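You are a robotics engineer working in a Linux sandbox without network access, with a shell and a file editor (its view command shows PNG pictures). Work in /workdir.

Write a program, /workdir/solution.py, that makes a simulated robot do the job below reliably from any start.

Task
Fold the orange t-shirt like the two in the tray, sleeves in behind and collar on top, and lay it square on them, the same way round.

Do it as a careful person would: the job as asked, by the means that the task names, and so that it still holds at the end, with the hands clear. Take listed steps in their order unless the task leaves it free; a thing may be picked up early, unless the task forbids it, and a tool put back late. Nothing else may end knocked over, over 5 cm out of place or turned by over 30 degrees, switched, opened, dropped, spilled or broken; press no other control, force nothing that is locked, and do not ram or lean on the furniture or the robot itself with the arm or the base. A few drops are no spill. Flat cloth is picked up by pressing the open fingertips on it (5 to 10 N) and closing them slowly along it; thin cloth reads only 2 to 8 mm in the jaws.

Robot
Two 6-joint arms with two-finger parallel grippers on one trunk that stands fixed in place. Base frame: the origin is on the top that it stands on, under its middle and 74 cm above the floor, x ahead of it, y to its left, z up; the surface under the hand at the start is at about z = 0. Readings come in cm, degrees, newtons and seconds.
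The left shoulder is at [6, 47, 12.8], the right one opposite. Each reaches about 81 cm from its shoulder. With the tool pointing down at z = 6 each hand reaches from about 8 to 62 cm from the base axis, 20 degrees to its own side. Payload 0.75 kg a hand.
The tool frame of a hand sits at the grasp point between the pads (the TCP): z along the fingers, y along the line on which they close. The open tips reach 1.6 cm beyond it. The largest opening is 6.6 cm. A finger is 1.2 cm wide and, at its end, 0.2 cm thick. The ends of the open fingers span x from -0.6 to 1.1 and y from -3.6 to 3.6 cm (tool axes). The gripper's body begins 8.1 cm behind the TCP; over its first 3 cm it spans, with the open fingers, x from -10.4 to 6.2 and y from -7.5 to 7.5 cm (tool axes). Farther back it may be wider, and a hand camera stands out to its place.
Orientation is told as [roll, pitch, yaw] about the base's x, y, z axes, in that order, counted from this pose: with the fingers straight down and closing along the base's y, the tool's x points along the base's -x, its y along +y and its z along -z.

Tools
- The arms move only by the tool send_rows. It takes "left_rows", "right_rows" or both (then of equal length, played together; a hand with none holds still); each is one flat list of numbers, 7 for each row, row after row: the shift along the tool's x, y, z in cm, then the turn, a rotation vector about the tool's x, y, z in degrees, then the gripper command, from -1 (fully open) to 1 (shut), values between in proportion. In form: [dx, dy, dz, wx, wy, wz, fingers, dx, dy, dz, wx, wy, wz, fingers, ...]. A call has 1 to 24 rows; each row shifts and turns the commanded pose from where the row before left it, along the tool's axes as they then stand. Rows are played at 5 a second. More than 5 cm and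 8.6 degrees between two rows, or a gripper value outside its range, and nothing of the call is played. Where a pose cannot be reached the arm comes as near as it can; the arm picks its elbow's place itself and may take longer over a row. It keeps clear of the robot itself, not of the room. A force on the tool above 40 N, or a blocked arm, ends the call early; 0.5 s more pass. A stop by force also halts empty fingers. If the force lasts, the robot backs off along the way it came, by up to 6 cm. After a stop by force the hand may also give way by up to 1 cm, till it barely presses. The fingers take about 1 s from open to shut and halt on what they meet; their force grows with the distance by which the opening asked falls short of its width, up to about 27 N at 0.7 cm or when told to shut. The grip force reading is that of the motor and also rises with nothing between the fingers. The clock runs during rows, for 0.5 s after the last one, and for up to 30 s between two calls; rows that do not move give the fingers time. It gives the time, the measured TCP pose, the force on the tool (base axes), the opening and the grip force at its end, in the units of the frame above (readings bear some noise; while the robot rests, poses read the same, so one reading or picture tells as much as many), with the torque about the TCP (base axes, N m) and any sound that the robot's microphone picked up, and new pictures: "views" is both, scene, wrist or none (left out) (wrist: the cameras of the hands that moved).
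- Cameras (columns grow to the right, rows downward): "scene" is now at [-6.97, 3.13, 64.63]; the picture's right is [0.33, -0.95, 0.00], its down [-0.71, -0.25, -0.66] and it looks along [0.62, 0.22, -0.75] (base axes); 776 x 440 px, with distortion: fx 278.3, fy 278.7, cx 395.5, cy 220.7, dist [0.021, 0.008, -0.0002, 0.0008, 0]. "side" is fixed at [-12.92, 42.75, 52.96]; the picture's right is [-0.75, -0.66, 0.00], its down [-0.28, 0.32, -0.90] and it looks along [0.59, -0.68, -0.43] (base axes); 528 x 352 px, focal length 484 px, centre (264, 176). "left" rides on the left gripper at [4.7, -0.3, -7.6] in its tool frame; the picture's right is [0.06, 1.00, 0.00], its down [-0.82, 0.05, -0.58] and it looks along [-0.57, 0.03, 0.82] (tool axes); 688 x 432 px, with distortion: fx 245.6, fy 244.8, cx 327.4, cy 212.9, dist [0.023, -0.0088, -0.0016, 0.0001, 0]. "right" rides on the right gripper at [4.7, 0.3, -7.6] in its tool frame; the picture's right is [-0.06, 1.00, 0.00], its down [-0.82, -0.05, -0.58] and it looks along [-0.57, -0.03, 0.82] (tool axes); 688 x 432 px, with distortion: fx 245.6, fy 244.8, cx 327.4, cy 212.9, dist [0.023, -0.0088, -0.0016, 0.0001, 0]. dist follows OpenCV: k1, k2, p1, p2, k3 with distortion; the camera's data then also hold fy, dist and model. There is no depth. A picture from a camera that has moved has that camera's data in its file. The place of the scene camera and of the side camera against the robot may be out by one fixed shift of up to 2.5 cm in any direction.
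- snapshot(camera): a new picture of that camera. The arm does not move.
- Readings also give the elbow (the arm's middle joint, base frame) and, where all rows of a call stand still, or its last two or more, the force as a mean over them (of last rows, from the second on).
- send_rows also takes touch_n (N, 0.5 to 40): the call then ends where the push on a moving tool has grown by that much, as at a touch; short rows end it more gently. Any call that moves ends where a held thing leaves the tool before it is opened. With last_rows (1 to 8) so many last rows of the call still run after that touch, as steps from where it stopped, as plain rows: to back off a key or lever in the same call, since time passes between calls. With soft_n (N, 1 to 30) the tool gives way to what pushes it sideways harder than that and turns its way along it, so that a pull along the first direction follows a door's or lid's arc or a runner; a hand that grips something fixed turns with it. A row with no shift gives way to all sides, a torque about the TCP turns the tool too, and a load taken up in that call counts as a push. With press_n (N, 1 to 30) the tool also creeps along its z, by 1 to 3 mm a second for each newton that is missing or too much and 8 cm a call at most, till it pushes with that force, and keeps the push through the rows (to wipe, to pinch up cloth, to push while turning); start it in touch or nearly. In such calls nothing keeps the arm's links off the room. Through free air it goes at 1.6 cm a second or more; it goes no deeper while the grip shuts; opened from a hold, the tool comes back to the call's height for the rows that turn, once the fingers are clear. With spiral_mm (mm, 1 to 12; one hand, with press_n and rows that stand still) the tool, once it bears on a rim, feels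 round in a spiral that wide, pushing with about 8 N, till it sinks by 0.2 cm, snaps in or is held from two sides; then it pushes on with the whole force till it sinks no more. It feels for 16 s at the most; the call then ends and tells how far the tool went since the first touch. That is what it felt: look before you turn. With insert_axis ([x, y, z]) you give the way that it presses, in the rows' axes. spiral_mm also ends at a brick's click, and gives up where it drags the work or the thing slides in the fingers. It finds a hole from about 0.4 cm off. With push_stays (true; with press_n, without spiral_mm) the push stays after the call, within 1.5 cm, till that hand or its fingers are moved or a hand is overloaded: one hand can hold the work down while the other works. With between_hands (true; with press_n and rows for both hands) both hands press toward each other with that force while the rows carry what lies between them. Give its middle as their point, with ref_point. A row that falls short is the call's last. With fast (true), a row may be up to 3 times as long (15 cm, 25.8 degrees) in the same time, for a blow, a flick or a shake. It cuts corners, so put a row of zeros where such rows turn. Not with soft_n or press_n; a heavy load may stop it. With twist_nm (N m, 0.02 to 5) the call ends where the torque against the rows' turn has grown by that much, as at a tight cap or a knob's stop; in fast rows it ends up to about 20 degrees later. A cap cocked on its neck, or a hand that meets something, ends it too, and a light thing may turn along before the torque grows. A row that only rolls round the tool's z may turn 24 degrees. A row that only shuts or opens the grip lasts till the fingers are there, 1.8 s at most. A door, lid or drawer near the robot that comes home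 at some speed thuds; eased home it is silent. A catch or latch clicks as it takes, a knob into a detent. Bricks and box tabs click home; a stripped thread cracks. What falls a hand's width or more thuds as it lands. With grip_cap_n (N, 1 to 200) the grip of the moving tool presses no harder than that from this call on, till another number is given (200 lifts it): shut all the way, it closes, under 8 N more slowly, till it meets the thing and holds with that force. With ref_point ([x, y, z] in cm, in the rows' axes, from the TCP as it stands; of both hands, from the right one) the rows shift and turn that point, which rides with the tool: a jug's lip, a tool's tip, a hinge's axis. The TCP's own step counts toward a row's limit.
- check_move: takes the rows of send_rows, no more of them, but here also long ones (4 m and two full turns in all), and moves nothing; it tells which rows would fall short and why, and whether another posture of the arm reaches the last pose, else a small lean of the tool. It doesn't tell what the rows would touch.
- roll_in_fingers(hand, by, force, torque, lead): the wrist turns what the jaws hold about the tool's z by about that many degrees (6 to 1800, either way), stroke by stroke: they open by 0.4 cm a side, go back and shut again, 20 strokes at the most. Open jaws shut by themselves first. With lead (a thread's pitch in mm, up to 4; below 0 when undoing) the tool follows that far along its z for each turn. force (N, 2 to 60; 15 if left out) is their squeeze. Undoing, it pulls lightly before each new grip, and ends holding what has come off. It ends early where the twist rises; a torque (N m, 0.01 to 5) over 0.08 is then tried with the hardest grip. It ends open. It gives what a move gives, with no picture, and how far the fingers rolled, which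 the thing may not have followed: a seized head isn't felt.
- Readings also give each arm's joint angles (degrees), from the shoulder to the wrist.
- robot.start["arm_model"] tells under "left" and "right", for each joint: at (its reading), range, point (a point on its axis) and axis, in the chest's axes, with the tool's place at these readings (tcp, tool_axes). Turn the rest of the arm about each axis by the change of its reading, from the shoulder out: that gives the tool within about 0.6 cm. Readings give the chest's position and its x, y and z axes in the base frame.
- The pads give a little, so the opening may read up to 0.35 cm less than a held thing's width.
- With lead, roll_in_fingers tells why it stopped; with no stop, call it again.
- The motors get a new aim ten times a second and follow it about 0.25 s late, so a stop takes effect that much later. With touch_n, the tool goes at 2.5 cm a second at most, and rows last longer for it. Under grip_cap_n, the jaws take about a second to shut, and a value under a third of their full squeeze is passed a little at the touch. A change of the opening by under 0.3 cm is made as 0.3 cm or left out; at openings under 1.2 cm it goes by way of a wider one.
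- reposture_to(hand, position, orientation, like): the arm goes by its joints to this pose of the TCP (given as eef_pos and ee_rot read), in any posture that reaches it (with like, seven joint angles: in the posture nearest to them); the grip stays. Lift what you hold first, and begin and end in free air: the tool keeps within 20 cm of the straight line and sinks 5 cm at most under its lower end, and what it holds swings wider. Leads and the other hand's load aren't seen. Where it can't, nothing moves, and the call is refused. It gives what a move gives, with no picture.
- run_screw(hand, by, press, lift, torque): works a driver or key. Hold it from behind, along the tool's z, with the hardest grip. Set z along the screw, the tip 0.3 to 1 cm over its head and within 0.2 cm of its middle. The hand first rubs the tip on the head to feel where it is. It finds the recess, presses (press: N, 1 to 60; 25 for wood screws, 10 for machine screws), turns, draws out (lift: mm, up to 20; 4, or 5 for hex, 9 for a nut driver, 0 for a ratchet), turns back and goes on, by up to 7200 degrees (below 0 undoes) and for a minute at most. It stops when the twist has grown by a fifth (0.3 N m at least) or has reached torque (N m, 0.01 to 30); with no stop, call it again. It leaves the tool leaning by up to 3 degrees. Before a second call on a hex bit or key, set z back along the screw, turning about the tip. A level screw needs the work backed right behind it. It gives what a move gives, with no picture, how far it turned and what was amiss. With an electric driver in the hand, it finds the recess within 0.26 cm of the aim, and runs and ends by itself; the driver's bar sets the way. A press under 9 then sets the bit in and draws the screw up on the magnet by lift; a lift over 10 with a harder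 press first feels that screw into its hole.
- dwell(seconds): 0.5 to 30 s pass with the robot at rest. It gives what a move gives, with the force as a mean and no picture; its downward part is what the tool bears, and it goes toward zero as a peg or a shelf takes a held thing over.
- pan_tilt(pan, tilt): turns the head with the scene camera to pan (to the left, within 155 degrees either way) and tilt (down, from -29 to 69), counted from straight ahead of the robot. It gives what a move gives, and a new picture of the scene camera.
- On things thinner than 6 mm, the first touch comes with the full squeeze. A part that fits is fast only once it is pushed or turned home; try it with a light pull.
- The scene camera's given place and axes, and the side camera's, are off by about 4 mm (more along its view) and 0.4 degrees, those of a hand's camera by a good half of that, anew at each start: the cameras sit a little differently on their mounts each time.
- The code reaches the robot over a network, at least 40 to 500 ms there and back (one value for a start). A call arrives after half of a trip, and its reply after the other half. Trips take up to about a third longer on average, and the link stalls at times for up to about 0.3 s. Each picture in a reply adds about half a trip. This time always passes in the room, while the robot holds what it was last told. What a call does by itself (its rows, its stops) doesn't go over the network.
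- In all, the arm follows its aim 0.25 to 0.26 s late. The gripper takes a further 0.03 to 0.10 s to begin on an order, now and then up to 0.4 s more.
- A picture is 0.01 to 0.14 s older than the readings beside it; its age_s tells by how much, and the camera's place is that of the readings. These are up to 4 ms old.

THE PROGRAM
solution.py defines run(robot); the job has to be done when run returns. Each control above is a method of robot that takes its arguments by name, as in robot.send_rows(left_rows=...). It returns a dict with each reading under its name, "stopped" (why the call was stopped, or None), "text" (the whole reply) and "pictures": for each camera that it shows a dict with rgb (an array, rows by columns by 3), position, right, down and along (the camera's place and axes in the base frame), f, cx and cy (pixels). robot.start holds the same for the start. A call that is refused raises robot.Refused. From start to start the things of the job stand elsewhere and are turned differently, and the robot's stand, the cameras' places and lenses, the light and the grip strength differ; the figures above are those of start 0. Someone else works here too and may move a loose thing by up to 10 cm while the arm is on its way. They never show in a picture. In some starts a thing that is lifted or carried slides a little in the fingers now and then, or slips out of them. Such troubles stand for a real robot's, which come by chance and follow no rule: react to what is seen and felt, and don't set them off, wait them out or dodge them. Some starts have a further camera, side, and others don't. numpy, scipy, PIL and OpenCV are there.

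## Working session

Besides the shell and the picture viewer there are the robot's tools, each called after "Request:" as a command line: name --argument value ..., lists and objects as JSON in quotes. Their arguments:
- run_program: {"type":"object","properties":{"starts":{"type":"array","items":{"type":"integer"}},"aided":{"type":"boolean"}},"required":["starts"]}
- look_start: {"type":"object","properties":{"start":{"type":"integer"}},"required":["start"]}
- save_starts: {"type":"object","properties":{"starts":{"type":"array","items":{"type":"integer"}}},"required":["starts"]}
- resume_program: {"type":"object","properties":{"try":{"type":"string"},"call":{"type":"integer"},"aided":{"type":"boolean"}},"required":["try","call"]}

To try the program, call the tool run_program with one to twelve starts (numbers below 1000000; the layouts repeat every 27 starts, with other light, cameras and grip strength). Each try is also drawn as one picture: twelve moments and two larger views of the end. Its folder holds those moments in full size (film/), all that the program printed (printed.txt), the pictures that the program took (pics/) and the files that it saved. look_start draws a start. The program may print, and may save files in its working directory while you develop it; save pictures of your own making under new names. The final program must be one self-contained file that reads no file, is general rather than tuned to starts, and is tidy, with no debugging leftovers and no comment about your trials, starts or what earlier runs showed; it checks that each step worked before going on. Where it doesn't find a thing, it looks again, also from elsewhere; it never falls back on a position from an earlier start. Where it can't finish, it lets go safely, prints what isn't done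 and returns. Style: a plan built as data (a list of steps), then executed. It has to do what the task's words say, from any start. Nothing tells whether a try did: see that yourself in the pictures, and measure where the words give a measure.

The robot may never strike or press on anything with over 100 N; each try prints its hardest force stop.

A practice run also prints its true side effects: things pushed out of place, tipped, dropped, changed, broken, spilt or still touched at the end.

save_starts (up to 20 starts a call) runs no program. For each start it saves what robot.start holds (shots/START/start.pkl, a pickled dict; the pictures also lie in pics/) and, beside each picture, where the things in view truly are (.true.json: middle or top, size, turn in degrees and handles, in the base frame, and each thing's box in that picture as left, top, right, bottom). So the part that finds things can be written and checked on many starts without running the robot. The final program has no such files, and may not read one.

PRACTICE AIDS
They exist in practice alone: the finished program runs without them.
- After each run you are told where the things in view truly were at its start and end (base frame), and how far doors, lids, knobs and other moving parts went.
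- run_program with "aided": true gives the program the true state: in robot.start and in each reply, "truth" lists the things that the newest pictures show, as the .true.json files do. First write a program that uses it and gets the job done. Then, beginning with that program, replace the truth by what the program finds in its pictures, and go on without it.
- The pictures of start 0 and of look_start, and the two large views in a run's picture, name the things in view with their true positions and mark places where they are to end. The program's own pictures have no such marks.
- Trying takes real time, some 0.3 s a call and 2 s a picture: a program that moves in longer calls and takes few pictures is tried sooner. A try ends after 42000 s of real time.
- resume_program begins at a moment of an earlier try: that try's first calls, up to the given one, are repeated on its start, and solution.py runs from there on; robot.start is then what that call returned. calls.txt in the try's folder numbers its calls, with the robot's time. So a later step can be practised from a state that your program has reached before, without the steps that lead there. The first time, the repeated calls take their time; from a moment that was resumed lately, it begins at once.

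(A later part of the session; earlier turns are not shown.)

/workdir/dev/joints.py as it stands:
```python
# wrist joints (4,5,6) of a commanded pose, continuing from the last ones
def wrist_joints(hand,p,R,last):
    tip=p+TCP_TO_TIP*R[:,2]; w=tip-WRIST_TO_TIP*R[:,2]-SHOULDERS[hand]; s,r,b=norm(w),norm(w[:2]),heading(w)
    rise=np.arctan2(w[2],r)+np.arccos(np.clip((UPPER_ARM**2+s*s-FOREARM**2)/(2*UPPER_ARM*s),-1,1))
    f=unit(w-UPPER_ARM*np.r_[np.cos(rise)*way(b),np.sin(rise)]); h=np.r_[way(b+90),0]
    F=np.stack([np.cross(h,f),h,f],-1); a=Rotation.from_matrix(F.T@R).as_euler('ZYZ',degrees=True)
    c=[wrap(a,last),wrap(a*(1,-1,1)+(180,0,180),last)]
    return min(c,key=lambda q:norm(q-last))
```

View /workdir/tmp/m.png

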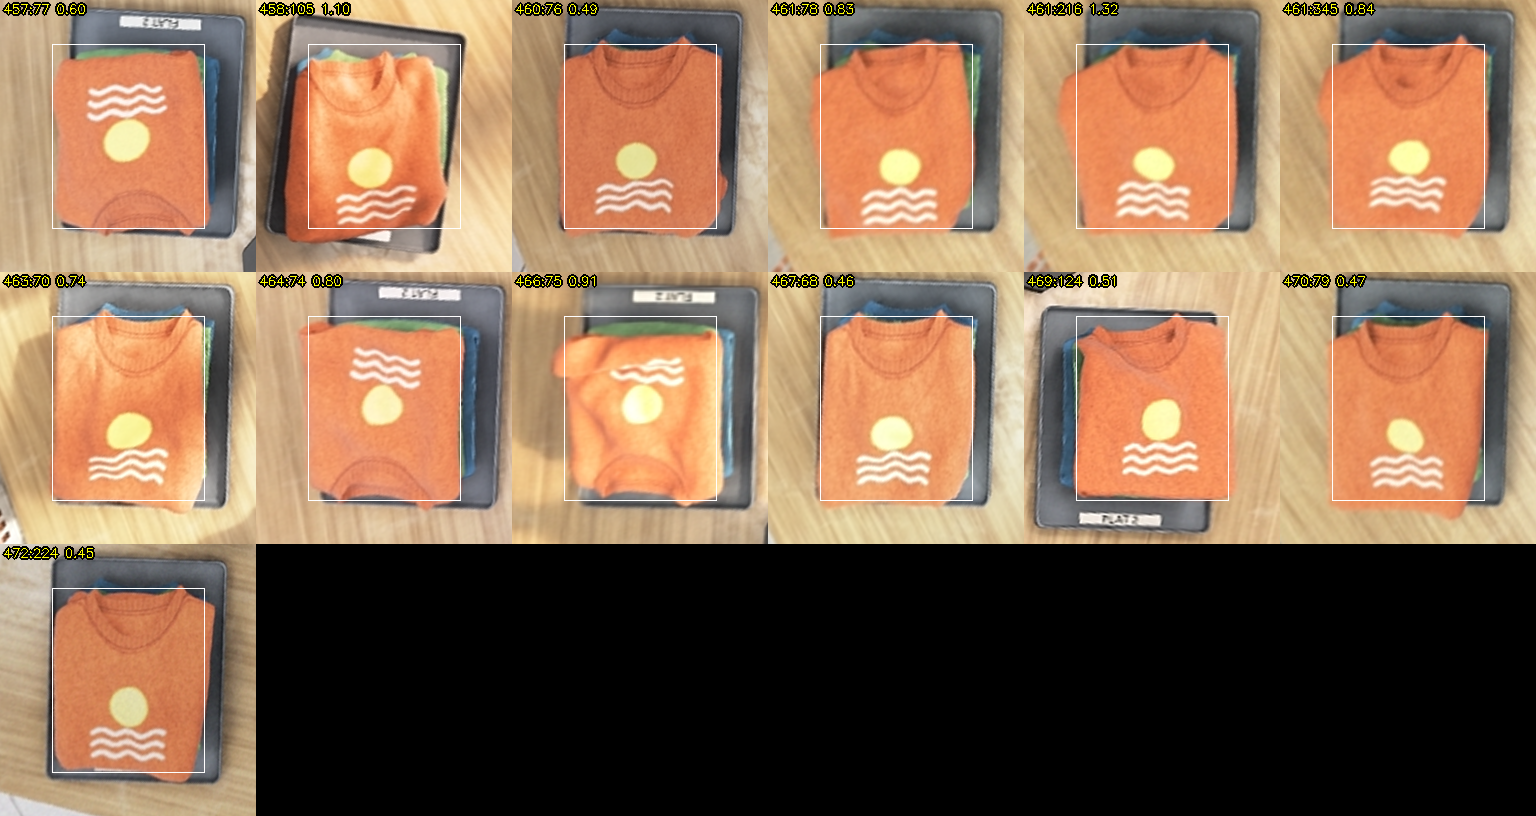

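```bash
cd /workdir && ls && wc -l src/*.py && cat src/c_arms.py
```

```text
__pycache__
dev
pics
runs
shots
solution.py
src
start0
tmp
v001_park.play_scene.json
v001_park.play_scene.png
v002_attempt.look_scene.json
v002_attempt.look_scene.png
v003_flip1.play_scene.json
v003_flip1.play_scene.png
v004_flip1.play_scene.json
v004_flip1.play_scene.png
v005_park.play_scene.json
v005_park.play_scene.png
v006_hover.play_scene.json
v006_hover.play_scene.png
v007_press.play_scene.json
v007_press.play_scene.png
v008_shut.play_scene.json
v008_shut.play_scene.png
v009_hang_by_two.play_scene.json
v009_hang_by_two.play_scene.png
v010_hang_by_two.play_scene.json
v010_hang_by_two.play_scene.png
v011_release.play_scene.json
v011_release.play_scene.png
v012_release.play_scene.json
v012_release.play_scene.png
v013_park.play_scene.json
v013_park.play_scene.png
v014_hover.play_scene.json
v014_hover.play_scene.png
v015_press.play_scene.json
v015_press.play_scene.png
v016_shut.play_scene.json
v016_shut.play_scene.png
v017_hang_by_two.play_scene.json
v017_hang_by_two.play_scene.png
v018_loosen.play_scene.json
v018_loosen.play_scene.png
v019_untangle.park_by_joints_scene.json
v019_untangle.park_by_joints_scene.png
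v020_untangle.park_by_joints_scene.json
v020_untangle.park_by_joints_scene.png
v021_loosen.play_scene.json
v021_loosen.play_scene.png
v022_let_go.play_scene.json
v022_let_go.play_scene.png
v023_trail.play_scene.json
v023_trail.play_scene.png
v024_trail.play_scene.json
v024_trail.play_scene.png
v025_release.play_scene.json
v025_release.play_scene.png
v026_release.play_scene.json
v026_release.play_scene.png
v027_park.play_scene.json
v027_park.play_scene.png
   98 src/a_base.py
  149 src/b_view.py
  307 src/c_arms.py
   88 src/d_scene.py
  208 src/e_cloth.py
  219 src/f_paths.py
  453 src/g_job.py
 1522 total
# ---------------------------------------------------------------- arms
# A hand's key is (x, y, z, yaw, lean, tilt, give in yaw, in lean, in tilt): where its
# fingertips are, how it should stand, and how readily each angle yields to the arm's limits.
# The jaws close across the yaw; lean points the fingers along the yaw, tilt to its left.

HANDS = ("left", "right")
BOTH = np.array([True, True])
SHOULDERS = np.array([[6, 47, 12.8], [6, -47, 12.8]])
UPPER_ARM, FOREARM, WRIST_TO_TIP, TCP_TO_TIP, WIDEST = 30.6, 30.0, 21.6, 1.6, 6.6
HAND_BALLS = np.array([[0, 0, -2.5, 2.0], [0, 0, -6.5, 2.8], [0, 5.3, -10, 2.8], [0, -5.3, -10, 2.8],
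                       [-8.7, 0, -13, 3.6], [2.5, 0, -11, 4.0], [0, 0, -16, 4.2], [0, 0, -21.6, 4.5]])
FREE, LOOSE, STEADY, CLOSE, LEVEL = (90, 35, 35), (25, 35, 35), (15, 25, 20), (8, 20, 12), (8, 20, 1.5)
PARKED = np.array([[26, 39, 33, -40, 0, 0, *FREE], [26, -39, 33, 40, 0, 0, *FREE]], float)
PARKED_JOINTS, WRIST_BEND = [21, -23, 0, 90, 0, 113, -19], 5


def key(xy, z, yaw, lean=0, tilt=0, give=STEADY):
    xy = np.asarray(xy, float)
    return np.stack(np.broadcast_arrays(xy[..., 0], xy[..., 1], z, yaw, lean, tilt, *give), -1)


def alone(hand, hand_key):
    """Keys of both hands, the other one parked."""
    keys = np.stack([hand_key, hand_key], -2)
    keys[..., 1 - hand, :] = PARKED[1 - hand]
    return keys


def at_work(keys):
    """Which hands are not parked."""
    return norm((keys - PARKED)[..., :3]) > 4


def stiffness(keys):
    """By how many newtons each hand presses harder for a centimetre more."""
    return 800 / norm(keys[:, :2] - SHOULDERS[:, :2])


def abreast(frame, ahead, z, span, lean=10, tilt=0, give=STEADY):
    """Keys of both hands on either side of the frame's axis; tilt points the fingers ahead."""
    yaw = np.asarray(frame)[..., 2]
    return np.stack([key(at(frame, ahead, side * np.asarray(span) / 2), z, yaw - side * 90, lean, side * tilt, give)
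                     for side in (1, -1)], -2)


def tool_axes(angles):
    cy, cl, ct = np.moveaxis(np.cos(np.radians(angles)), -1, 0)
    sy, sl, st = np.moveaxis(np.sin(np.radians(angles)), -1, 0)
    columns = ((-cl, sl * st, -sl * ct), (0 * cl, ct, st), (sl, cl * st, -cl * ct))
    return [np.stack([cy * a - sy * b, sy * a + cy * b, c], -1) for a, b, c in columns]


def strain(tips, angles):
    """By how much each hand oversteps each of its limits (about cm; below zero where it does not)."""
    x, y, z = tool_axes(angles)
    wrist = tips - WRIST_TO_TIP * z - SHOULDERS
    stretch, radius, bearing = norm(wrist), norm(wrist[..., :2]), heading(wrist)
    cosine = (UPPER_ARM ** 2 + stretch ** 2 - FOREARM ** 2) / (2 * UPPER_ARM * stretch)
    rise = np.arctan2(wrist[..., 2], radius) + np.arccos(np.clip(cosine, -1, 0.97))
    elbow = UPPER_ARM * np.concatenate([np.cos(rise)[..., None] * way(bearing), np.sin(rise)[..., None]], -1)
    forearm = unit(wrist - elbow)
    bend = np.degrees(np.arccos(np.clip(dot(forearm, z), -1, 1)))
    roll = wrap(np.degrees(np.arctan2(-dot(forearm, y), -dot(forearm, x))), angles[..., 0] - bearing)
    hinge = dot(np.cross(forearm, z)[..., :2], way(bearing + 90))

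    balls = tips[..., None, :] + HAND_BALLS[:, :3] @ np.stack([x, y, z], -2)
    arm = (wrist + SHOULDERS)[..., None, :] - np.array([[7.0], [14.0]]) * forearm[..., None, :]
    balls, radii = np.concatenate([balls, arm], -2), np.r_[HAND_BALLS[:, 3], 4.5, 4.5]
    post = np.interp(balls[..., 2], (12, 22, 54, 62), (7.8, 5.8, 5.8, 9))
    column = np.interp(balls[..., 2], (12, 16, 24, 32), (9.2, 8, 7.5, 3))
    left, right = balls[..., 0, :, :], balls[..., 1, :, :]
    apart = dot(left, left)[..., :, None] + dot(right, right)[..., None, :] - 2 * left @ np.swapaxes(right, -1, -2)
    meeting = (radii[:, None] + radii - np.sqrt(np.abs(apart))).max((-1, -2))
    return np.stack([stretch - 58, 16.5 - radius, (13 - np.degrees(rise)) / 3,
                     (bend - 119) / 3, (16 - bend) / 3, -20 * (hinge + 0.2), (np.abs(roll) - 162) / 3,
                     (radii + post - norm(balls[..., :2] + (1, 0))).max(-1),
                     (radii + column - norm(balls[..., :2] - SHOULDERS[:, None, :2]))[..., :-2].max(-1),
                     (radii + np.minimum(tips[..., 2:], 6) - balls[..., 2])[..., 2:].max(-1),
                     np.stack([meeting, meeting], -1)], -1)


def postures(keys, rounds=9, guess=None):
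    """The feasible angles nearest to those of the keys, their cost, and the strain that is left."""
    tips, wanted, give = keys[..., :3], keys[..., 3:6], keys[..., 6:]

    def residuals(angles):
        both = np.concatenate([(angles - wanted) / give, 4 * np.maximum(strain(tips, angles), 0)], -1)
        return both.reshape(*both.shape[:-2], -1)

    angles = np.array(wanted if guess is None else guess)
    now = residuals(angles)
    trust = np.full(now.shape[:-1], 25.0)
    for _ in range(rounds):
        slopes = np.stack([(residuals(angles + nudge) - now) * 20 for nudge in np.eye(6).reshape(6, 2, 3) / 20], -2)
        step = -np.linalg.solve(slopes @ np.swapaxes(slopes, -1, -2), slopes @ now[..., None])[..., 0]
        length = np.minimum(norm(step), trust)
        trial = angles + (unit(step) * length[..., None]).reshape(angles.shape)
        then = residuals(trial)
        better = dot(then, then) < dot(now, now)
        angles[better], now[better] = trial[better], then[better]
        trust = np.where(better, np.minimum(1.5 * trust, 25), 0.35 * length)
    return angles, dot(now, now), strain(tips, angles).max((-1, -2))


def effort(*path, between=1):
    """How awkward each of several paths is for the arms; infinite where it cannot be followed."""
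    path = np.broadcast_arrays(*path)
    shares = np.arange(between + 1) / (between + 1)
    keys = [a + (b - a) * share for a, b in zip(path, path[1:]) for share in shares] + [path[-1]]
    keys = np.stack(keys)
    angles, cost, left_over = postures(keys)
    midway = strain((keys[1:] + keys[:-1])[..., :3] / 2, (angles[1:] + angles[:-1]) / 2).max((0, -1, -2), initial=0)
    return np.where((left_over.max(0) < 0.7) & (midway < 2), cost.sum(0) / (between + 1), np.inf)


def refined(poses):
    return ndimage.zoom(poses, (6 - 5 / len(poses), 1, 1), order=1, mode="nearest")


def transit(start, goal):
    """The hands' angles all along the straight way between two keys: the first course that does, else the best."""
    ends, costs, _ = postures(np.array([goal, goal]), 16, guess=[start[:, 3:6], goal[:, 3:6]])
    courses = []
    for righting, end in product((0, 0.6, 1), ends[np.argsort(costs + (0, 3))]):
        count = int(max(norm((goal - start)[:, :3]).max() / 3, np.abs(end - start[:, 3:6]).max() / 8)) + 2
        keys = np.linspace(start, np.hstack([goal[:, :3], end, goal[:, 6:]]), count)
        keys[..., 4:6] *= 1 - righting * np.sin(np.linspace(0, np.pi, count))[:, None, None]
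        angles = postures(keys, rounds=14)[0]
        angles[0] = start[:, 3:6]
        angles[1:-1] = (angles[:-2] + 2 * angles[1:-1] + angles[2:]) / 4
        courses.append((strain(refined(keys[..., :3]), refined(angles)).max(), angles))
        if courses[-1][0] < 2:
            break
    return min(courses, key=lambda course: course[0])[1]


def cheapest(options, bias, cost, batch=120):
    """The least bias + cost and the option that has it, trying those of low bias first."""
    order = np.argsort(bias)
    least, best = np.inf, options[order[0]]
    for start in range(0, min(len(order), 8 * batch), batch):
        some = order[start:start + batch]
        if bias[some[0]] > least or (np.isfinite(least) and start >= 2 * batch):
            break
        total = bias[some] + cost(options[some])
        if total.min() < least:
            least, best = total.min(), options[some[total.argmin()]]
    return least, best


class Arms:
    """Moves both hands along keys and keeps track of what they were last told."""

    def __init__(self, robot):
        self.robot = robot
        self.reading = robot.start
        self.opening = self.read("gripper_width")
        self.keys = PARKED.copy()
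        self.angles, self.trim = self.keys[:, 3:6].copy(), np.zeros((2, 3))
        self.adopt_reading(BOTH)

    def read(self, name):
        return np.array([self.reading[f"{hand}_{name}"] for hand in HANDS], float)

    def rotations(self):
        return Rotation.from_euler("xyz", self.read("ee_rot"), degrees=True).as_matrix() * (-1, 1, -1)

    def tips(self):
        return self.read("eef_pos") + TCP_TO_TIP * self.rotations()[..., 2]

    def holding(self):
        return (self.opening == 0) & (self.read("gripper_width") > 0.11)

    def adopt_reading(self, hands):
        """Takes these hands to have been told to go where they are."""
        yaw, tilt, lean = Rotation.from_matrix(self.rotations() * (-1, 1, -1)).as_euler("ZXY", degrees=True).T
        self.angles[hands] = np.stack([wrap(yaw, self.angles[:, 0]), -lean, tilt], -1)[hands]
        self.keys[hands] = np.hstack([self.tips(), self.angles, [STEADY, STEADY]])[hands]
        self.trim[hands] = 0

    def park(self, view):
        for hand in np.flatnonzero(self.read("joint angles")[:, WRIST_BEND] < 0):
            self.park_by_joints(hand)
        self.move(PARKED, view=view)
        self.adopt_reading(norm(self.tips() - PARKED[:, :3]) > 1.3)

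    def park_by_joints(self, hand):
        """Lifts this hand clear and parks it in the arm's usual posture, which rights a wrist that has flipped."""
        for _ in range(4):
            if self.tips()[hand, 2] < 16:
                with suppress(Setback):
                    self.move(trim=np.outer(np.arange(2) == hand, (0, 0, 4.5)))
                self.adopt_reading(BOTH)
        x, y, z, yaw = PARKED[hand, :4].tolist()
        with suppress(self.robot.Refused):
            self.reading = self.robot.reposture_to(hand=HANDS[hand], position=[x, y, z + TCP_TO_TIP],
                                                   orientation=[0, 0, yaw], like=PARKED_JOINTS)
            self.angles[hand, 0] = yaw
        self.adopt_reading(BOTH)

    def back_off(self):
        """Shifts the hands away from the camera's post without turning them, if an arm has come up against it."""
        lines = np.linspace(SHOULDERS, self.keys[:, :3], 30).reshape(-1, 3)[:, :2]
        nearest = lines[norm(lines).argmin()]
        if norm(nearest) < 18 and "robot's body" in self.reading["text"]:
            step = np.outer(at_work(self.keys), np.r_[unit(nearest), 0.2, np.zeros(6)])
            self.move(*(self.keys + 1.4 * count * step for count in range(1, 6)))

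    def lag(self):
        """What has to be added to the keys for the soft arms to arrive at them."""
        return np.clip(self.trim + self.keys[:, :3] - self.tips(), -2.5, 2.5)

    def press(self, keys, force):
        """Lowers the open fingertips to these keys, and on until they bear with this force."""
        hands = at_work(keys)
        trim = self.lag().clip(-1.2, 1.2)
        trim[:, 2] += (stiffness(keys) / 32) ** 2 - (force - 2) / stiffness(keys)
        for _ in range(7):
            self.move(keys, trim=trim * hands[:, None], pace=1.8)
            excess = self.read("wrist_force")[:, 2] - force
            amiss = hands & ((excess < 0) | (excess > 15))
            if not amiss.any():
                return
            trim = self.trim_for(force, amiss)

    def trim_for(self, force, hands):
        """The trim with which these hands will bear with a little more than this force."""
        missing = (force + 3 - self.read("wrist_force")[:, 2]).clip(-7, 12)
        return self.trim - np.outer(hands * missing / stiffness(self.keys), (0, 0, 1))

    def shut(self, hands, force=None):
        """Shuts these hands.

        A fingertip that slides over the bare top toward a near shoulder can wedge the arm. Given the
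        force to keep, such a hand shuts bit by bit; the cloth that gathers meanwhile may come and go.
        """
        reach = self.keys[:, :2] - SHOULDERS[:, :2]
        slow = hands & ((38 - norm(reach)) * np.abs(dot(unit(reach), way(self.angles[:, 0] + 90))) > 4)
        if force is None or not slow.any():
            self.move(opening=self.opening * ~hands, trim=self.trim)
        while self.opening[hands].any():
            opening = np.where(slow & (self.opening > 1), self.opening - 0.5, self.opening * ~hands)
            try:
                self.move(opening=opening, trim=self.trim_for(force, slow))
            except Setback as stop:
                if "left the tool" not in str(stop):
                    raise

    def move(self, *path, opening=None, trim=0.0, pace=4.6, pause=0, view=False):
        """Follows the keys, at so many cm a row, with the jaws set to the opening."""
        if opening is not None:
            self.opening = np.broadcast_to(opening, 2).astype(float)
        trim = np.broadcast_to(trim, (2, 3))
        poses = [np.hstack([self.keys[:, :3] + self.trim, self.angles])]
        for goal in path or [self.keys]:
            poses += self.leg(poses[-1], goal, trim, pace)
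            self.keys, self.trim, self.angles = goal.copy(), trim.copy(), poses[-1][:, 3:]
        places, rotations = self.tool_poses(np.array(poses + poses[-1:] * pause))
        shifts = np.einsum("nhij,nhi->nhj", rotations[:-1], np.diff(places, axis=0))
        grips = np.broadcast_to(1 - 2 * self.opening / WIDEST, shifts.shape[:2]).clip(-1, 1)
        try:
            self.play(np.dstack([shifts, self.turns(rotations), grips]), view)
        except (Setback, self.robot.Refused):
            self.adopt_reading(BOTH)
            raise

    def play(self, rows, view):
        """Sends the rows of both hands; one that falls short ends its call, which will do only close to the goal."""
        parts = np.array_split(rows, -(-len(rows) // 24))
        for part in parts:
            orders = {f"{hand}_rows": part[:, i].ravel().tolist() for i, hand in enumerate(HANDS)}
            if view and part is parts[-1]:
                orders["views"] = "scene"
            self.reading = self.robot.send_rows(**orders)
            if self.reading["stopped"]:
                raise Setback(self.reading["stopped"])
            if "hand out of reach" in self.reading["text"]:
                if part is not parts[-1] or norm(self.tips() - self.keys[:, :3]).max() > 3.5:
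                    raise Setback("a hand fell short of its place")
                self.adopt_reading(BOTH)

    def leg(self, pose, goal, trim, pace):
        """Poses from this one to the goal, each within one row's limits of the one before."""
        change = goal - self.keys
        if not change[:, 3:].any() and norm(change[:, :3]).max() < 1.5:
            angles = np.array([pose[:, 3:], pose[:, 3:]])
        else:
            angles = transit(np.hstack([self.keys[:, :3], pose[:, 3:], self.keys[:, 6:]]), goal)
        fine = refined(np.dstack([np.linspace(pose[:, :3], goal[:, :3] + trim, len(angles)), angles]))
        places, rotations = self.tool_poses(fine)
        rows = np.maximum(norm(np.diff(places, axis=0)) / pace, norm(self.turns(rotations)) / 8.2).max(-1)
        done = np.r_[0, np.cumsum(rows + 1e-6)]
        marks = np.linspace(0, done[-1], int(np.ceil(done[-1])) + 1)[1:]
        values = [np.interp(marks, done, value) for value in fine.reshape(len(fine), -1).T]
        return list(np.transpose(values).reshape(-1, 2, 6))

    @staticmethod
    def tool_poses(poses):
        rotations = np.stack(tool_axes(poses[..., 3:]), -1)
        return poses[..., :3] - TCP_TO_TIP * rotations[..., 2], rotations

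    @staticmethod
    def turns(rotations):
        steps = np.swapaxes(rotations[:-1], -1, -2) @ rotations[1:]
        return Rotation.from_matrix(steps.reshape(-1, 3, 3)).as_rotvec(degrees=True).reshape(-1, 2, 3)
```

```bash
cd /workdir && cat src/g_job.py
```

```text
# ---------------------------------------------------------------- the job

VIEWS = ((0, 60), (25, 52), (-25, 52), (0, 69))


class Job:
    """What is known of the scene, and what the robot can do in it."""

    def __init__(self, robot):
        self.robot, self.arms = robot, Arms(robot)
        self.view = self.picture = self.error = self.palette = self.table = self.clear = None
        self.home = self.tray = self.pile_in_tray = self.cloth = None
        self.held, self.missed = [], []
        self.openings = self.spreads = self.all_spreads = self.draws = self.packets = self.failures = 0
        self.surveyed = self.tray_taken = self.alarmed = self.approved = self.stuck = False
        self.chance = np.random.default_rng(0)

    def whim(self, count=None):
        """Random penalties, so that after a failure the same choice isn't made again."""
        return self.chance.uniform(0, 12 * min(self.failures, 3), count)

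    def record(self, success):
        """Counts the failures in a row; after several of them the shirt has to be laid out anew."""
        self.failures = 0 if success else self.failures + 1
        self.stuck |= self.failures > 3

    # ------------------------------------------------ looking

    def look(self):
        """Parks the arms and finds everything anew, turning the head while something is missing."""
        self.cloth = None
        views = VIEWS if self.tray is None or self.tray[0] > 10 else VIEWS[::-1]
        self.arms.park(view=self.view == views[0])
        reply = self.arms.reading
        for view in views:
            if view != self.view:
                reply, self.view = self.robot.pan_tilt(pan=view[0], tilt=view[1]), view
            self.picture = reply["pictures"]["scene"]
            if self.locate():
                return
        self.cloth = None

    def locate(self):
        error = None if self.surveyed else find_camera_error(self.picture)
        if error is not None:
            self.error = error
        tray_shows = self.error is not None and self.locate_tray(self.picture)
        if self.tray is None:
            return False
        if not self.surveyed:
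            self.palette = Palette(from_above(self.picture, self.error, 0))
            self.table = find_table(self.picture, self.error, self.tray)
            self.clear = np.minimum(depth_in(self.table), off_robot(MAP))
            self.surveyed = True
        self.cloth = find_cloth(self.picture, self.error, self.palette, self.table)
        if self.on_pile():
            self.cloth = find_packet(self.picture, self.error, self.palette, self.tray)
        return self.on_pile() or (self.found() and tray_shows)

    def locate_tray(self, picture):
        pile = find_pile(picture, self.error, self.tray)
        guess, slack = (self.tray, 10.4) if pile is None else (pile, 3.2)
        tray = None if guess is None else find_tray(picture, self.error, guess, slack)
        if tray is None:
            return False
        self.tray = tray
        if pile is not None:
            self.pile_in_tray = np.r_[local(tray, pile[:2]), pile[2] - tray[2]]
        if not self.tray_taken:
            self.home = tray
        return True

    def pile(self):
        return np.r_[at(self.tray, *self.pile_in_tray[:2]), self.tray[2] + self.pile_in_tray[2]]

    def room(self, *trays):
        """How far each cell is from the table's edge, the robot and the tray, also in these other places."""
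        return np.minimum.reduce([self.clear] + [off_tray(tray, MAP) for tray in (self.tray, *trays)])

    def tray_room(self):
        """How far each cell is from the table's edge, the robot and the shirt on the table."""
        if self.found() and not self.on_pile():
            return np.minimum(self.clear, -depth_in(self.cloth.mask))
        return self.clear

    def check_unmoved(self):
        """Compares the newest picture with the one that the movement was planned on."""
        before, now = (from_above(p, self.error, 2) for p in (self.picture, self.arms.reading["pictures"]["scene"]))
        alarmed, self.alarmed = self.alarmed, False
        for what, find, region in (("shirt", self.palette.orange_mask, depth_in(self.cloth.mask) > -6),
                                   ("tray", green_mask, off_tray(self.tray, MAP) < 4)):
            beyond = -depth_in(hull(find(before) & region))
            fresh = find(now) & ~find(before) & self.table & (beyond > 1) & (beyond < 11)
            if area(morph(fresh, cv2.MORPH_OPEN, 0.5)) > 20 and not alarmed:
                self.alarmed = True
                raise Setback(f"the {what} seems to have been moved")

    # ------------------------------------------------ what holds

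    def found(self):
        return self.cloth is not None

    def on_pile(self):
        return self.found() and sample(self.cloth.mask, self.tray[:2]) > 0.5

    def has_room(self):
        return self.found() and off_tray(self.tray, WORK_SPOT) > 11

    def grips_near(self, corners):
        """Where to pinch the cloth near these corners, clear of the tray, the robot and the table's edge."""
        cells = self.cloth.cells
        penalty = 10 * np.maximum(2.5 - sample(self.room(), cells), 0) + 10 * near(cells, self.missed, 2.5)
        return np.array([cells[(norm(cells - self.cloth.inside(corner)) + penalty).argmin()] for corner in corners])

    def hem(self):
        """Where to pinch the ends of the hem, unless they are out of reach or have been tried in vain."""
        ends = self.cloth.hem(self.held)
        if ends is None or self.spreads >= 2:
            return None
        points = self.grips_near(ends)
        return points if norm(points - ends).max() < 5 and np.isfinite(reach_pair(points)[0]) else None

    def hem_shows(self):
        return self.has_room() and not self.on_pile() and self.hem() is not None

    def flat_frame(self):
        return self.cloth.flat(np.clip(0.25 * self.all_spreads + 0.7, 1, 3))

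    def lies_flat(self):
        return self.has_room() and not self.stuck and self.flat_frame() is not None

    def collar_hand(self):
        return 1 if wrap(self.cloth.frame[2]) < 0 else -1

    def side_grips(self):
        """The frame and span of the hands over the halved shirt, and the sides toward which they can fold it."""
        shirt, length = self.cloth.halved()
        span = length - FOLD_GRIP_INSET - SHOULDER_GRIP_V
        pair = crosswise(shirt, SHOULDER_GRIP_V + span / 2, self.collar_hand())
        return pair, span, [side for side in (1, -1) if np.isfinite(effort(side_pinch(pair, side, span)))]

    def lies_halved(self):
        return (self.found() and not self.on_pile() and not self.stuck
                and self.cloth.halved() is not None and any(self.side_grips()[2]))

    def tray_in_reach(self):
        return (self.lies_halved()
                and laying_effort(self.pile(), self.collar_hand(), self.side_grips()[2]) < 22 + 12 * self.draws)

    def lies_on_pile(self):
        """The shape is judged from near, the less strictly the more tries it has taken; later only the place."""
        if not self.on_pile():
            return False
        if self.approved:
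            return norm(self.cloth.middle - self.pile()[:2]) < 4
        return self.cloth.untidiness(self.pile()) < min(0.68 + 0.06 * self.packets, 1)

    def tray_at_home(self):
        return self.tray is None or (norm(self.tray[:2] - self.home[:2]) < 2.7
                                     and abs(wrap(self.tray[2] - self.home[2])) < 10)

    def finished(self):
        return self.lies_on_pile() and self.tray_at_home()

    # ------------------------------------------------ gripping

    def hover(self, keys, height, opening):
        self.arms.move(raised(keys, 13), raised(keys, height), opening=opening, view=True)
        if self.found():
            self.check_unmoved()

    def pinch(self, keys, opening=4, force=9, at_edge=True):
        hands = at_work(keys)
        self.hover(keys, 3, opening)
        self.missed += list(keys[hands, :2])
        self.arms.press(keys, force)
        self.arms.shut(hands, force if at_edge else None)
        self.check_holding(hands)
        self.missed = []

    def check_holding(self, hands=BOTH, what="shirt"):
        if not self.arms.holding()[hands].all():
            raise Setback(f"a hand has no hold on the {what}")

    def release(self, opening, away):
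        """Opens the jaws and draws the fingers out of the cloth, this way and then up."""
        self.arms.move(opening=opening, trim=self.arms.trim)
        keys = self.arms.keys.copy()
        keys[at_work(keys), :3] += np.r_[away, 1.0]
        self.arms.move(keys, raised(keys, 8), trim=self.arms.trim)

    def loosen(self):
        """Opens the jaws, except those of one hand if the shirt hangs from it."""
        aloft = self.arms.holding() & (self.arms.tips()[:, 2] > 10)
        keeper = aloft & (np.arange(2) == aloft[1])
        self.arms.move(opening=np.maximum(self.arms.opening, 4 if aloft.any() else 2.6) * ~keeper, trim=self.arms.trim)

    def let_go(self):
        """Frees both hands; a shirt that hangs from them is first laid on the table by one."""
        self.cloth = None
        self.arms.back_off()
        self.loosen()
        if self.arms.holding().any():
            hand = self.arms.holding().argmax()
            self.arms.move(alone(hand, self.arms.keys[hand]))
            self.trail(hand)
        elif self.arms.tips()[:, 2].min() < 15:
            self.release(self.arms.opening, (0, 0))

    def untangle(self):
        """Lets go with arms that no longer follow their rows."""
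        self.loosen()
        for hand in np.argsort(self.arms.holding()):
            self.arms.park_by_joints(hand)
        self.let_go()

    def hang_by_one(self, point, z):
        """Hangs the shirt from one point, so that a corner falls lowest, and lays it out at length."""
        choices = []
        for hand in (0, 1):
            grip = alone(hand, key(point, z, outward(hand, point), give=(60, 20, 3)))
            choices.append((effort(raised(grip, 12), grip) + place_trail(self.room(), hand)[0], (hand, grip)))
        hand, grip = best_of(choices, "pick the shirt up")
        self.pinch(grip)
        self.trail(hand)

    def trail(self, hand):
        place = best_of([place_trail(self.room(), hand)], "lay the shirt down")
        hang, *lay = trailing(hand, place)
        self.arms.move(raised(self.arms.keys, max(32 - self.arms.keys[hand, 2], 0)), hang, pause=1)
        self.check_holding(hand)
        self.arms.move(*lay)
        self.release(4, 2 * way(place[2]))
        self.held, self.spreads, self.stuck = [], 0, False

    def hang_by_two(self, points, span, turn_over):
        """Hangs the shirt from two points and draws it flat, turned over or not, or (None) as is easiest."""
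        pair, apart = best_of([reach_pair(points)], "reach both corners"), norm(points[0] - points[1])
        side = np.sign(local(pair, self.cloth.middle)[0])
        sides = {None: [1, -1], False: [side], True: [-side]}[turn_over]
        place = best_of([place_spread(self.room(), sides, span)], "spread the shirt")
        hang, *draw = spreading(place, *place[3:], span)
        self.pinch(abreast(pair, 0, 0, apart, 10, 0, LEVEL))
        self.arms.move(abreast(pair, 5 * side * (turn_over is not None), 15, apart), hang, pause=1)
        self.check_holding()
        self.arms.move(*draw, pace=3.7)
        self.release(3, -3 * place[3] * way(place[2]))
        self.held, self.stuck = draw[-1][:, :2], False

    # ------------------------------------------------ the steps

    def search(self):
        self.surveyed = False

    def make_room(self):
        """Slides the tray off the part of the table where the shirt is best spread."""
        shirt = placed(best_of([place_spread(self.clear, [1], HEM_SPAN)], "spread the shirt"), FLAT_SPOTS)
        places = np.r_[0, 0, self.home[2]] + grid(range(-3, 46, 3), range(-45, 46, 3), range(-60, 61, 10))
        midway = (places + np.r_[self.tray[:2], wrap(self.tray[2], self.home[2])]) / 2
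        room, spots = self.tray_room(), covering(TRAY_OUTLINE, 3)
        penalty = (5 * crowding(room, places, spots) + crowding(room, midway, spots, margin=0) / 4
                   + np.maximum(4 - off_tray(places[:, None], shirt).min(-1), 0) ** 2 / 3
                   + 5 * np.maximum(15 - off_tray(places, WORK_SPOT), 0) ** 2 + (norm(places - self.home) / 9) ** 2)
        self.slide_tray(places[penalty.argmin()])

    def open_out(self):
        """Hangs the shirt by two of its corners, now and then by one, so that others fall free."""
        self.openings, self.spreads, self.approved = self.openings + 1, 0, False
        if self.on_pile():
            cells, collar = self.cloth.cells, at(self.pile(), *self.chance.uniform((-8, -5), (-5, 5)))
            self.hang_by_one(self.cloth.inside(cells[norm(cells - collar).argmin()]), PILE_TOP + 1)
            return
        choices = []
        for penalty, corners in sorted(self.cloth.corner_pairs(self.held), key=lambda pair: pair[0])[:6]:
            points = self.grips_near(corners)
            whim = self.chance.uniform(0, min(self.openings - 1, 5)) + self.whim() / 3
            choices.append((penalty + norm(points - corners).sum() + reach_pair(points)[0] / 3 + whim, points))
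        cost, points = min(choices, key=lambda choice: choice[0], default=(np.inf, None))
        if not np.isfinite(cost):
            self.hang_by_one(self.grips_near([self.cloth.cells[norm(self.cloth.cells - WORK_SPOT).argmin()]])[0], 0)
        elif self.openings % 7 == 0 and self.cloth.area < 1100:
            self.hang_by_one(points[near(points, self.held).argmin()], 0)
        else:
            apart = norm(points[0] - points[1])
            self.hang_by_two(points, np.clip(HEM_SPAN, apart, apart + 9), None)

    def spread(self):
        """Draws the shirt flat by its hem, and turns it over if its print doesn't show."""
        points = self.hem()
        self.spreads, self.all_spreads = self.spreads + 1, self.all_spreads + 1
        self.hang_by_two(points, HEM_SPAN, self.cloth.frame is None)

    def fold_half(self):
        shirt = self.flat_frame()
        widths = [min(self.cloth.extent(shirt, [(FOLD_V, 0)], side)[0], 16.2) - 2.5 for side in (90, -90)]
        pair = best_of([reach_pair(at(shirt, FOLD_V, widths * np.array([1, -1])))], "reach both sides")
        span = sum(widths)
        side = np.sign(local(pair, shirt[:2])[0])
        choices = []
        for collar in (1, -1):
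            tray_cost, berth = place_tray(self.clear, self.tray, collar)
            cost, place = place_halved(self.room(berth), berth, side, collar, span)
            choices.append((tray_cost + cost, place))
        place = best_of(choices, "fold the shirt in half")
        hang, *lay = halving(place, side, span + 0.4)
        self.pinch(abreast(pair, 0, 0, span, 5, 0, LEVEL))
        self.held = lay[-1][:, :2]
        self.openings = self.spreads = self.all_spreads = self.draws = 0
        self.arms.move(abreast(pair, 0, 22, span + 0.4), raised(hang, 5), hang)
        self.check_holding()
        self.arms.move(*lay, pace=3)
        self.release(2.2, -3 * side * way(place[2]))

    def draw_tray(self):
        berth = place_tray(self.tray_room(), self.tray, self.collar_hand(), self.side_grips()[2])
        self.slide_tray(best_of([berth], "lay the shirt on the pile"))
        self.draws += 1

    def fold_sides(self):
        (pair, span, sides), collar = self.side_grips(), self.collar_hand()
        over_pile = crosswise(self.pile(), HANDS_V, collar)
        choices = []
        for side in sides:
            sleeve = self.cloth.extent(pair, [(0, 0)], 90 + 90 * side)[0]
            cost = effort(side_pinch(pair, side, span)) + effort(*zigzag(over_pile, side, collar, span)).clip(0, 200)
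            choices.append((cost + np.clip(22 - sleeve, 0, 6) + screening(self.pile(), side) + self.whim(), side))
        side = best_of(choices, "fold the sides in")
        self.pinch(side_pinch(pair, side, span), (6.4, 4.5)[::collar], force=16, at_edge=False)
        self.arms.move(abreast(pair, -side * 3, 10, span, 22, 0, CLOSE), abreast(pair, 0, 33, span, 22, 0, CLOSE))
        self.lay_square(side, collar, span + 0.3)
        self.release(2.4, -4 * side * way(over_pile[2]))
        self.packets += 1
        for ahead, apart, z in ((-6.6, 17, 0.2), (6.6, 17, 0.1), (6.8, 8, 0.7)):
            *press, rise = patting(crosswise(self.pile(), 0.3, collar), side * ahead, apart, z)
            self.arms.move(*press, opening=3.5, pace=3)
            self.arms.move(rise)

    def lay_square(self, side, collar, span):
        """Lays the hanging shirt on the pile, and lifts it and lays it anew while its edges miss the pile's."""
        aim = np.array([0.65, 2 - 1.5 * collar, -0.3 * collar])
        for tolerance in (0.55, 0.65, 0.8, 1.0, 1.3, np.inf):
            pile = self.pile()
            aimed = crosswise(pile, HANDS_V + aim[2], collar)
            touch, turn, middle, end = zigzag(aimed, side, collar, span, aim[0], aim[1] * side * collar)
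            self.arms.move(raised(touch, 5), raised(touch, 1), pause=3)
            self.check_holding()
            self.arms.move(touch, turn, trim=self.arms.lag() * (0.5, 0.5, 1), pace=2.5)
            self.arms.move(middle, end, trim=self.arms.lag() * (0, 0, 1), pace=2.5)
            self.arms.move(trim=self.arms.lag(), view=True)
            misses = self.misses(self.arms.reading["pictures"]["scene"], int(side != collar))
            if np.abs(misses).max() < tolerance:
                return
            if norm(pile[:2] - self.pile()[:2]) < 1:
                aim = np.clip(aim - misses * (1, 5, 0.9), (-4, -15, -2.5), (5, 15, 2.5))
            self.arms.move(*(abreast(aimed, 2 * side, PILE_TOP + z, span - 1.3, 22, 0, CLOSE) for z in (14, 26)))

    def misses(self, picture, far):
        """By how much the laid side (0 left, 1 right) lies too far out, askew, and toward the pile's fold.

        The hands may hide one end, which then reads too short, or all of it, which leaves nothing to correct.
        They also hide so much of the tray that only a large shift of it can be trusted.
        """
        tray = self.tray
        if self.locate_tray(picture) and norm(self.tray[:2] - tray[:2]) < 3:
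            self.tray = tray
        packet = find_packet(picture, self.error, self.palette, self.tray, loft=1.8)
        if packet is None:
            return np.zeros(3)
        margins = packet.margins(self.pile())
        upper, lower = np.median([margins[far, :6], margins[far, -6:]], -1)
        ends = np.median(margins[2:, 7 * far:7 * far + 8], -1)
        ends[ends.argmin()] = max(ends.min(), -1.2 - ends.max())
        parallax = local(self.pile(), picture["position"][:2])[0] / 65
        return np.array([(upper + lower) / 2 + 0.4, (lower - upper) / 2, ends @ (0.3, -0.55) + parallax + 0.15])

    def return_tray(self):
        self.approved = True
        places = self.home + grid(*[np.arange(-1.5, 1.6, 0.25)] * 2, [0])
        self.slide_tray(places[np.argmin(scraping(places) + 8 * norm(places - self.home) ** 2)])

    def slide_tray(self, goal):
        hauls = [choose_haul(self.tray_room(), hand, self.tray, self.pile(), goal, self.whim) for hand in (0, 1)]
        route, (grip, *haul) = best_of(hauls, "move the tray")
        hands = at_work(grip)
        self.hover(grip, 4.5, 2.8 + 0.5 * min(self.failures, 2))
        self.arms.press(grip, 8)
        if self.arms.tips()[hands, 2].max() > 0.8:
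            self.arms.move(trim=self.arms.trim_for(18, hands))
        if self.arms.tips()[hands, 2].max() > 1.3:
            raise Setback("a finger has come down on the tray's rim or the pile")
        self.arms.shut(hands)
        self.check_holding(hands, "tray")
        self.tray_taken = True
        try:
            self.arms.move(*haul, pace=3)
        finally:
            misses = (np.array([grip, *haul]) - self.arms.keys)[:, hands.argmax(), :4] * (1, 1, 0, 0.25)
            self.tray = route[norm(misses).argmin()]
        self.release(2.4, (0, 0))


# ---------------------------------------------------------------- the plan

Step = namedtuple("Step", "name act holds tries")

PLAN = [
    Step("find the shirt and the tray", Job.search, Job.found, 5),
    Step("have the middle of the table free", Job.make_room, Job.has_room, 16),
    Step("open the shirt out until its hem shows", Job.open_out, Job.hem_shows, 50),
    Step("spread the shirt, front up", Job.spread, Job.lies_flat, 50),
    Step("fold its lower half behind", Job.fold_half, Job.lies_halved, 14),
    Step("draw the tray within reach of both hands", Job.draw_tray, Job.tray_in_reach, 18),
    Step("fold the sleeves in behind and lay the shirt on the pile", Job.fold_sides, Job.lies_on_pile, 10),
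    Step("put the tray back", Job.return_tray, Job.finished, 8),
]


def attempt(job, act, name):
    """Does one thing, frees the hands if it goes wrong, looks at the result, and tells whether it ran through."""
    for action in (act, Job.let_go, Job.let_go, Job.untangle):
        try:
            action(job)
            job.look()
            return action is act
        except (Setback, job.robot.Refused) as trouble:
            print(f"Setback while trying to {name}: {trouble}")
    return False


def run(robot):
    job = Job(robot)
    tries_left = [step.tries for step in PLAN]
    attempt(job, Job.search, "look at the table")
    while True:
        due = next((index + 1 for index in reversed(range(len(PLAN))) if PLAN[index].holds(job)), 0)
        if due == len(PLAN):
            print("The shirt lies folded on the pile, and the tray is in its place.")
            return
        if not all(tries_left[due:]):
            break
        tries_left[due] -= 1
        success = attempt(job, PLAN[due].act, PLAN[due].name)
        if PLAN[due].act is not Job.search:
            job.record(success)
    for _ in range(tries_left[-1]):
        if not job.tray_at_home():
            attempt(job, Job.return_tray, PLAN[-1].name)
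    undone = [step.name for step in PLAN[due:-1]]
    if undone and job.on_pile():
        undone = ["make the shirt on the pile neat"]
    if not job.tray_at_home():
        undone.append(PLAN[-1].name)
    print("Not done: " + "; ".join(undone))
```

```bash
cd /workdir && cat dev/legchk.py && cat dev/build.sh && cat dev/dry.py | head -60 && ls tmp | head -100 | tr '\n' ' '
```

```text
import sys,glob,pickle,time
for f in sorted(glob.glob('/workdir/src/[a-y]_*.py')): exec(compile(open(f).read(),f,'exec'))
exec(open('/workdir/dev/joints.py').read())
np.set_printoptions(suppress=True,linewidth=200)
def check(l):
    a=Arms.__new__(Arms); a.keys,a.trim=l['keys'],l['trim0']
    poses=np.array([l['pose']]+a.leg(l['pose'],l['goal'],l['trim'],l['pace'])); P,R=a.tool_poses(poses); J=[]
    for h in (0,1):
        j=[wrist_joints(h,P[0,h],R[0,h],np.array([0,90,0]))]
        if j[0][1]<0: j[0]=wrap(j[0]*(1,-1,1)+(180,0,180))
        for p,r in zip(P[1:,h],R[1:,h]): j.append(wrist_joints(h,p,r,j[-1]))
        J.append(j)
    return poses,np.swapaxes(J,0,1)
def one(f):
    out=[]
    for i,l in enumerate(pickle.load(open(f,'rb'))):
        if norm((l['goal']-l['keys'])[:,:3]).max()<1.5: continue
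        poses,J=check(l); st=strain(poses[...,:3],poses[...,3:]).max((0,1))
        out.append((l['id'],i,J[...,1].min(),np.abs(J[...,0]).max(),J[...,1].max(),np.abs(J[...,2]).max(),np.abs(np.diff(J,axis=0)).max(),len(poses),st))
    return out
if __name__=='__main__':
    from multiprocessing import Pool
    res=sum(Pool().map(one,sorted(glob.glob('/workdir/tmp/legs/*.pkl'))),[]); print(len(res),'legs',sum(r[7] for r in res),'rows')
    for r in res:
        if r[2]<11 or r[3]>135 or r[4]>126 or r[5]>173 or r[6]>50 or r[8].max()>2.2: print(*r[0],r[1],'minbend %.0f j4 %.0f maxbend %.0f j6 %.0f step %.0f n %d'%r[2:8],'strain',r[8].argmax(),r[8].max().round(1))
#!/bin/bash
cd /workdir; cat src/[a-y]_*.py dev/spy.py dev/trace.py "$@" > solution.py; python3 -m py_compile solution.py
# usage: dry.py 032_start65 : runs solution.py against the pictures of an earlier try
import sys,glob; sys.path.insert(0,'/workdir/dev')
exec(open('/workdir/solution.py').read())
from fake import Fake
from cam import loadpic
measure=lambda *a:None
for src in sys.argv[1:]:
    d='/workdir/runs/'+src; seq=[sorted(glob.glob(f"{d}/v{st['k']:03d}_*scene.png"))[0] for st in pickle.load(open(d+'/states.pkl','rb'))]
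    class F(Fake):
        def out(s,cam=None):
            r=Fake.out(s,cam); r['pictures']={'scene':s.pic}; r['left_gripper_width']=r['right_gripper_width']=.3; r['left_wrist_force']=r['right_wrist_force']=[0,0,20]; return r
    f=F(int(src.split('start')[1])%27,lambda s:None); _look=Job.look
    def look(job):
        if not seq: raise TimeUp
        f.pic=loadpic(seq.pop(0)); _look(job)
    Job.look=look
    def attempt(job,act,name):
        t=time.time(); t0=f.t; ok=_attempt(job,act,name); log(act.__name__,f'cpu {time.time()-t:.1f} sim {f.t-t0:.0f}',[int(bool(s.holds(job))) for s in PLAN],job.tray); return ok
    try: _run(f)
    except TimeUp: pass
    Job.look=_look
a.png a.py al.py b.png chk0.txt clean.py cloths.pkl cr.py dj.py dry.py e1.py e10.py e11.py e12.py e2.py e3.py e4.py e5.py e6.py e7.py e8.py e9.py f175.py first.py fitcol.py ik.py inc.py jam.py l3.py lays.pkl legs legs.log lg1.py lg2.py ly.py ly2.py ly3.py m.png m0.png m1.png m2.png m27.png m34.png map.py masks.py p13.py park.py pl.py pv.py pv2.py q1.py r.py rec.pkl sd.py src_033 src_034 src_039 src_043 src_044 src_045 src_051 src_054 stress.py sz.py t1.py t10.py t2.py t3.py t4.py t430.py t5.py t6.py t7.py t8.py t9.py v.py vfit.pkl vfit.py x.py y.py 
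```

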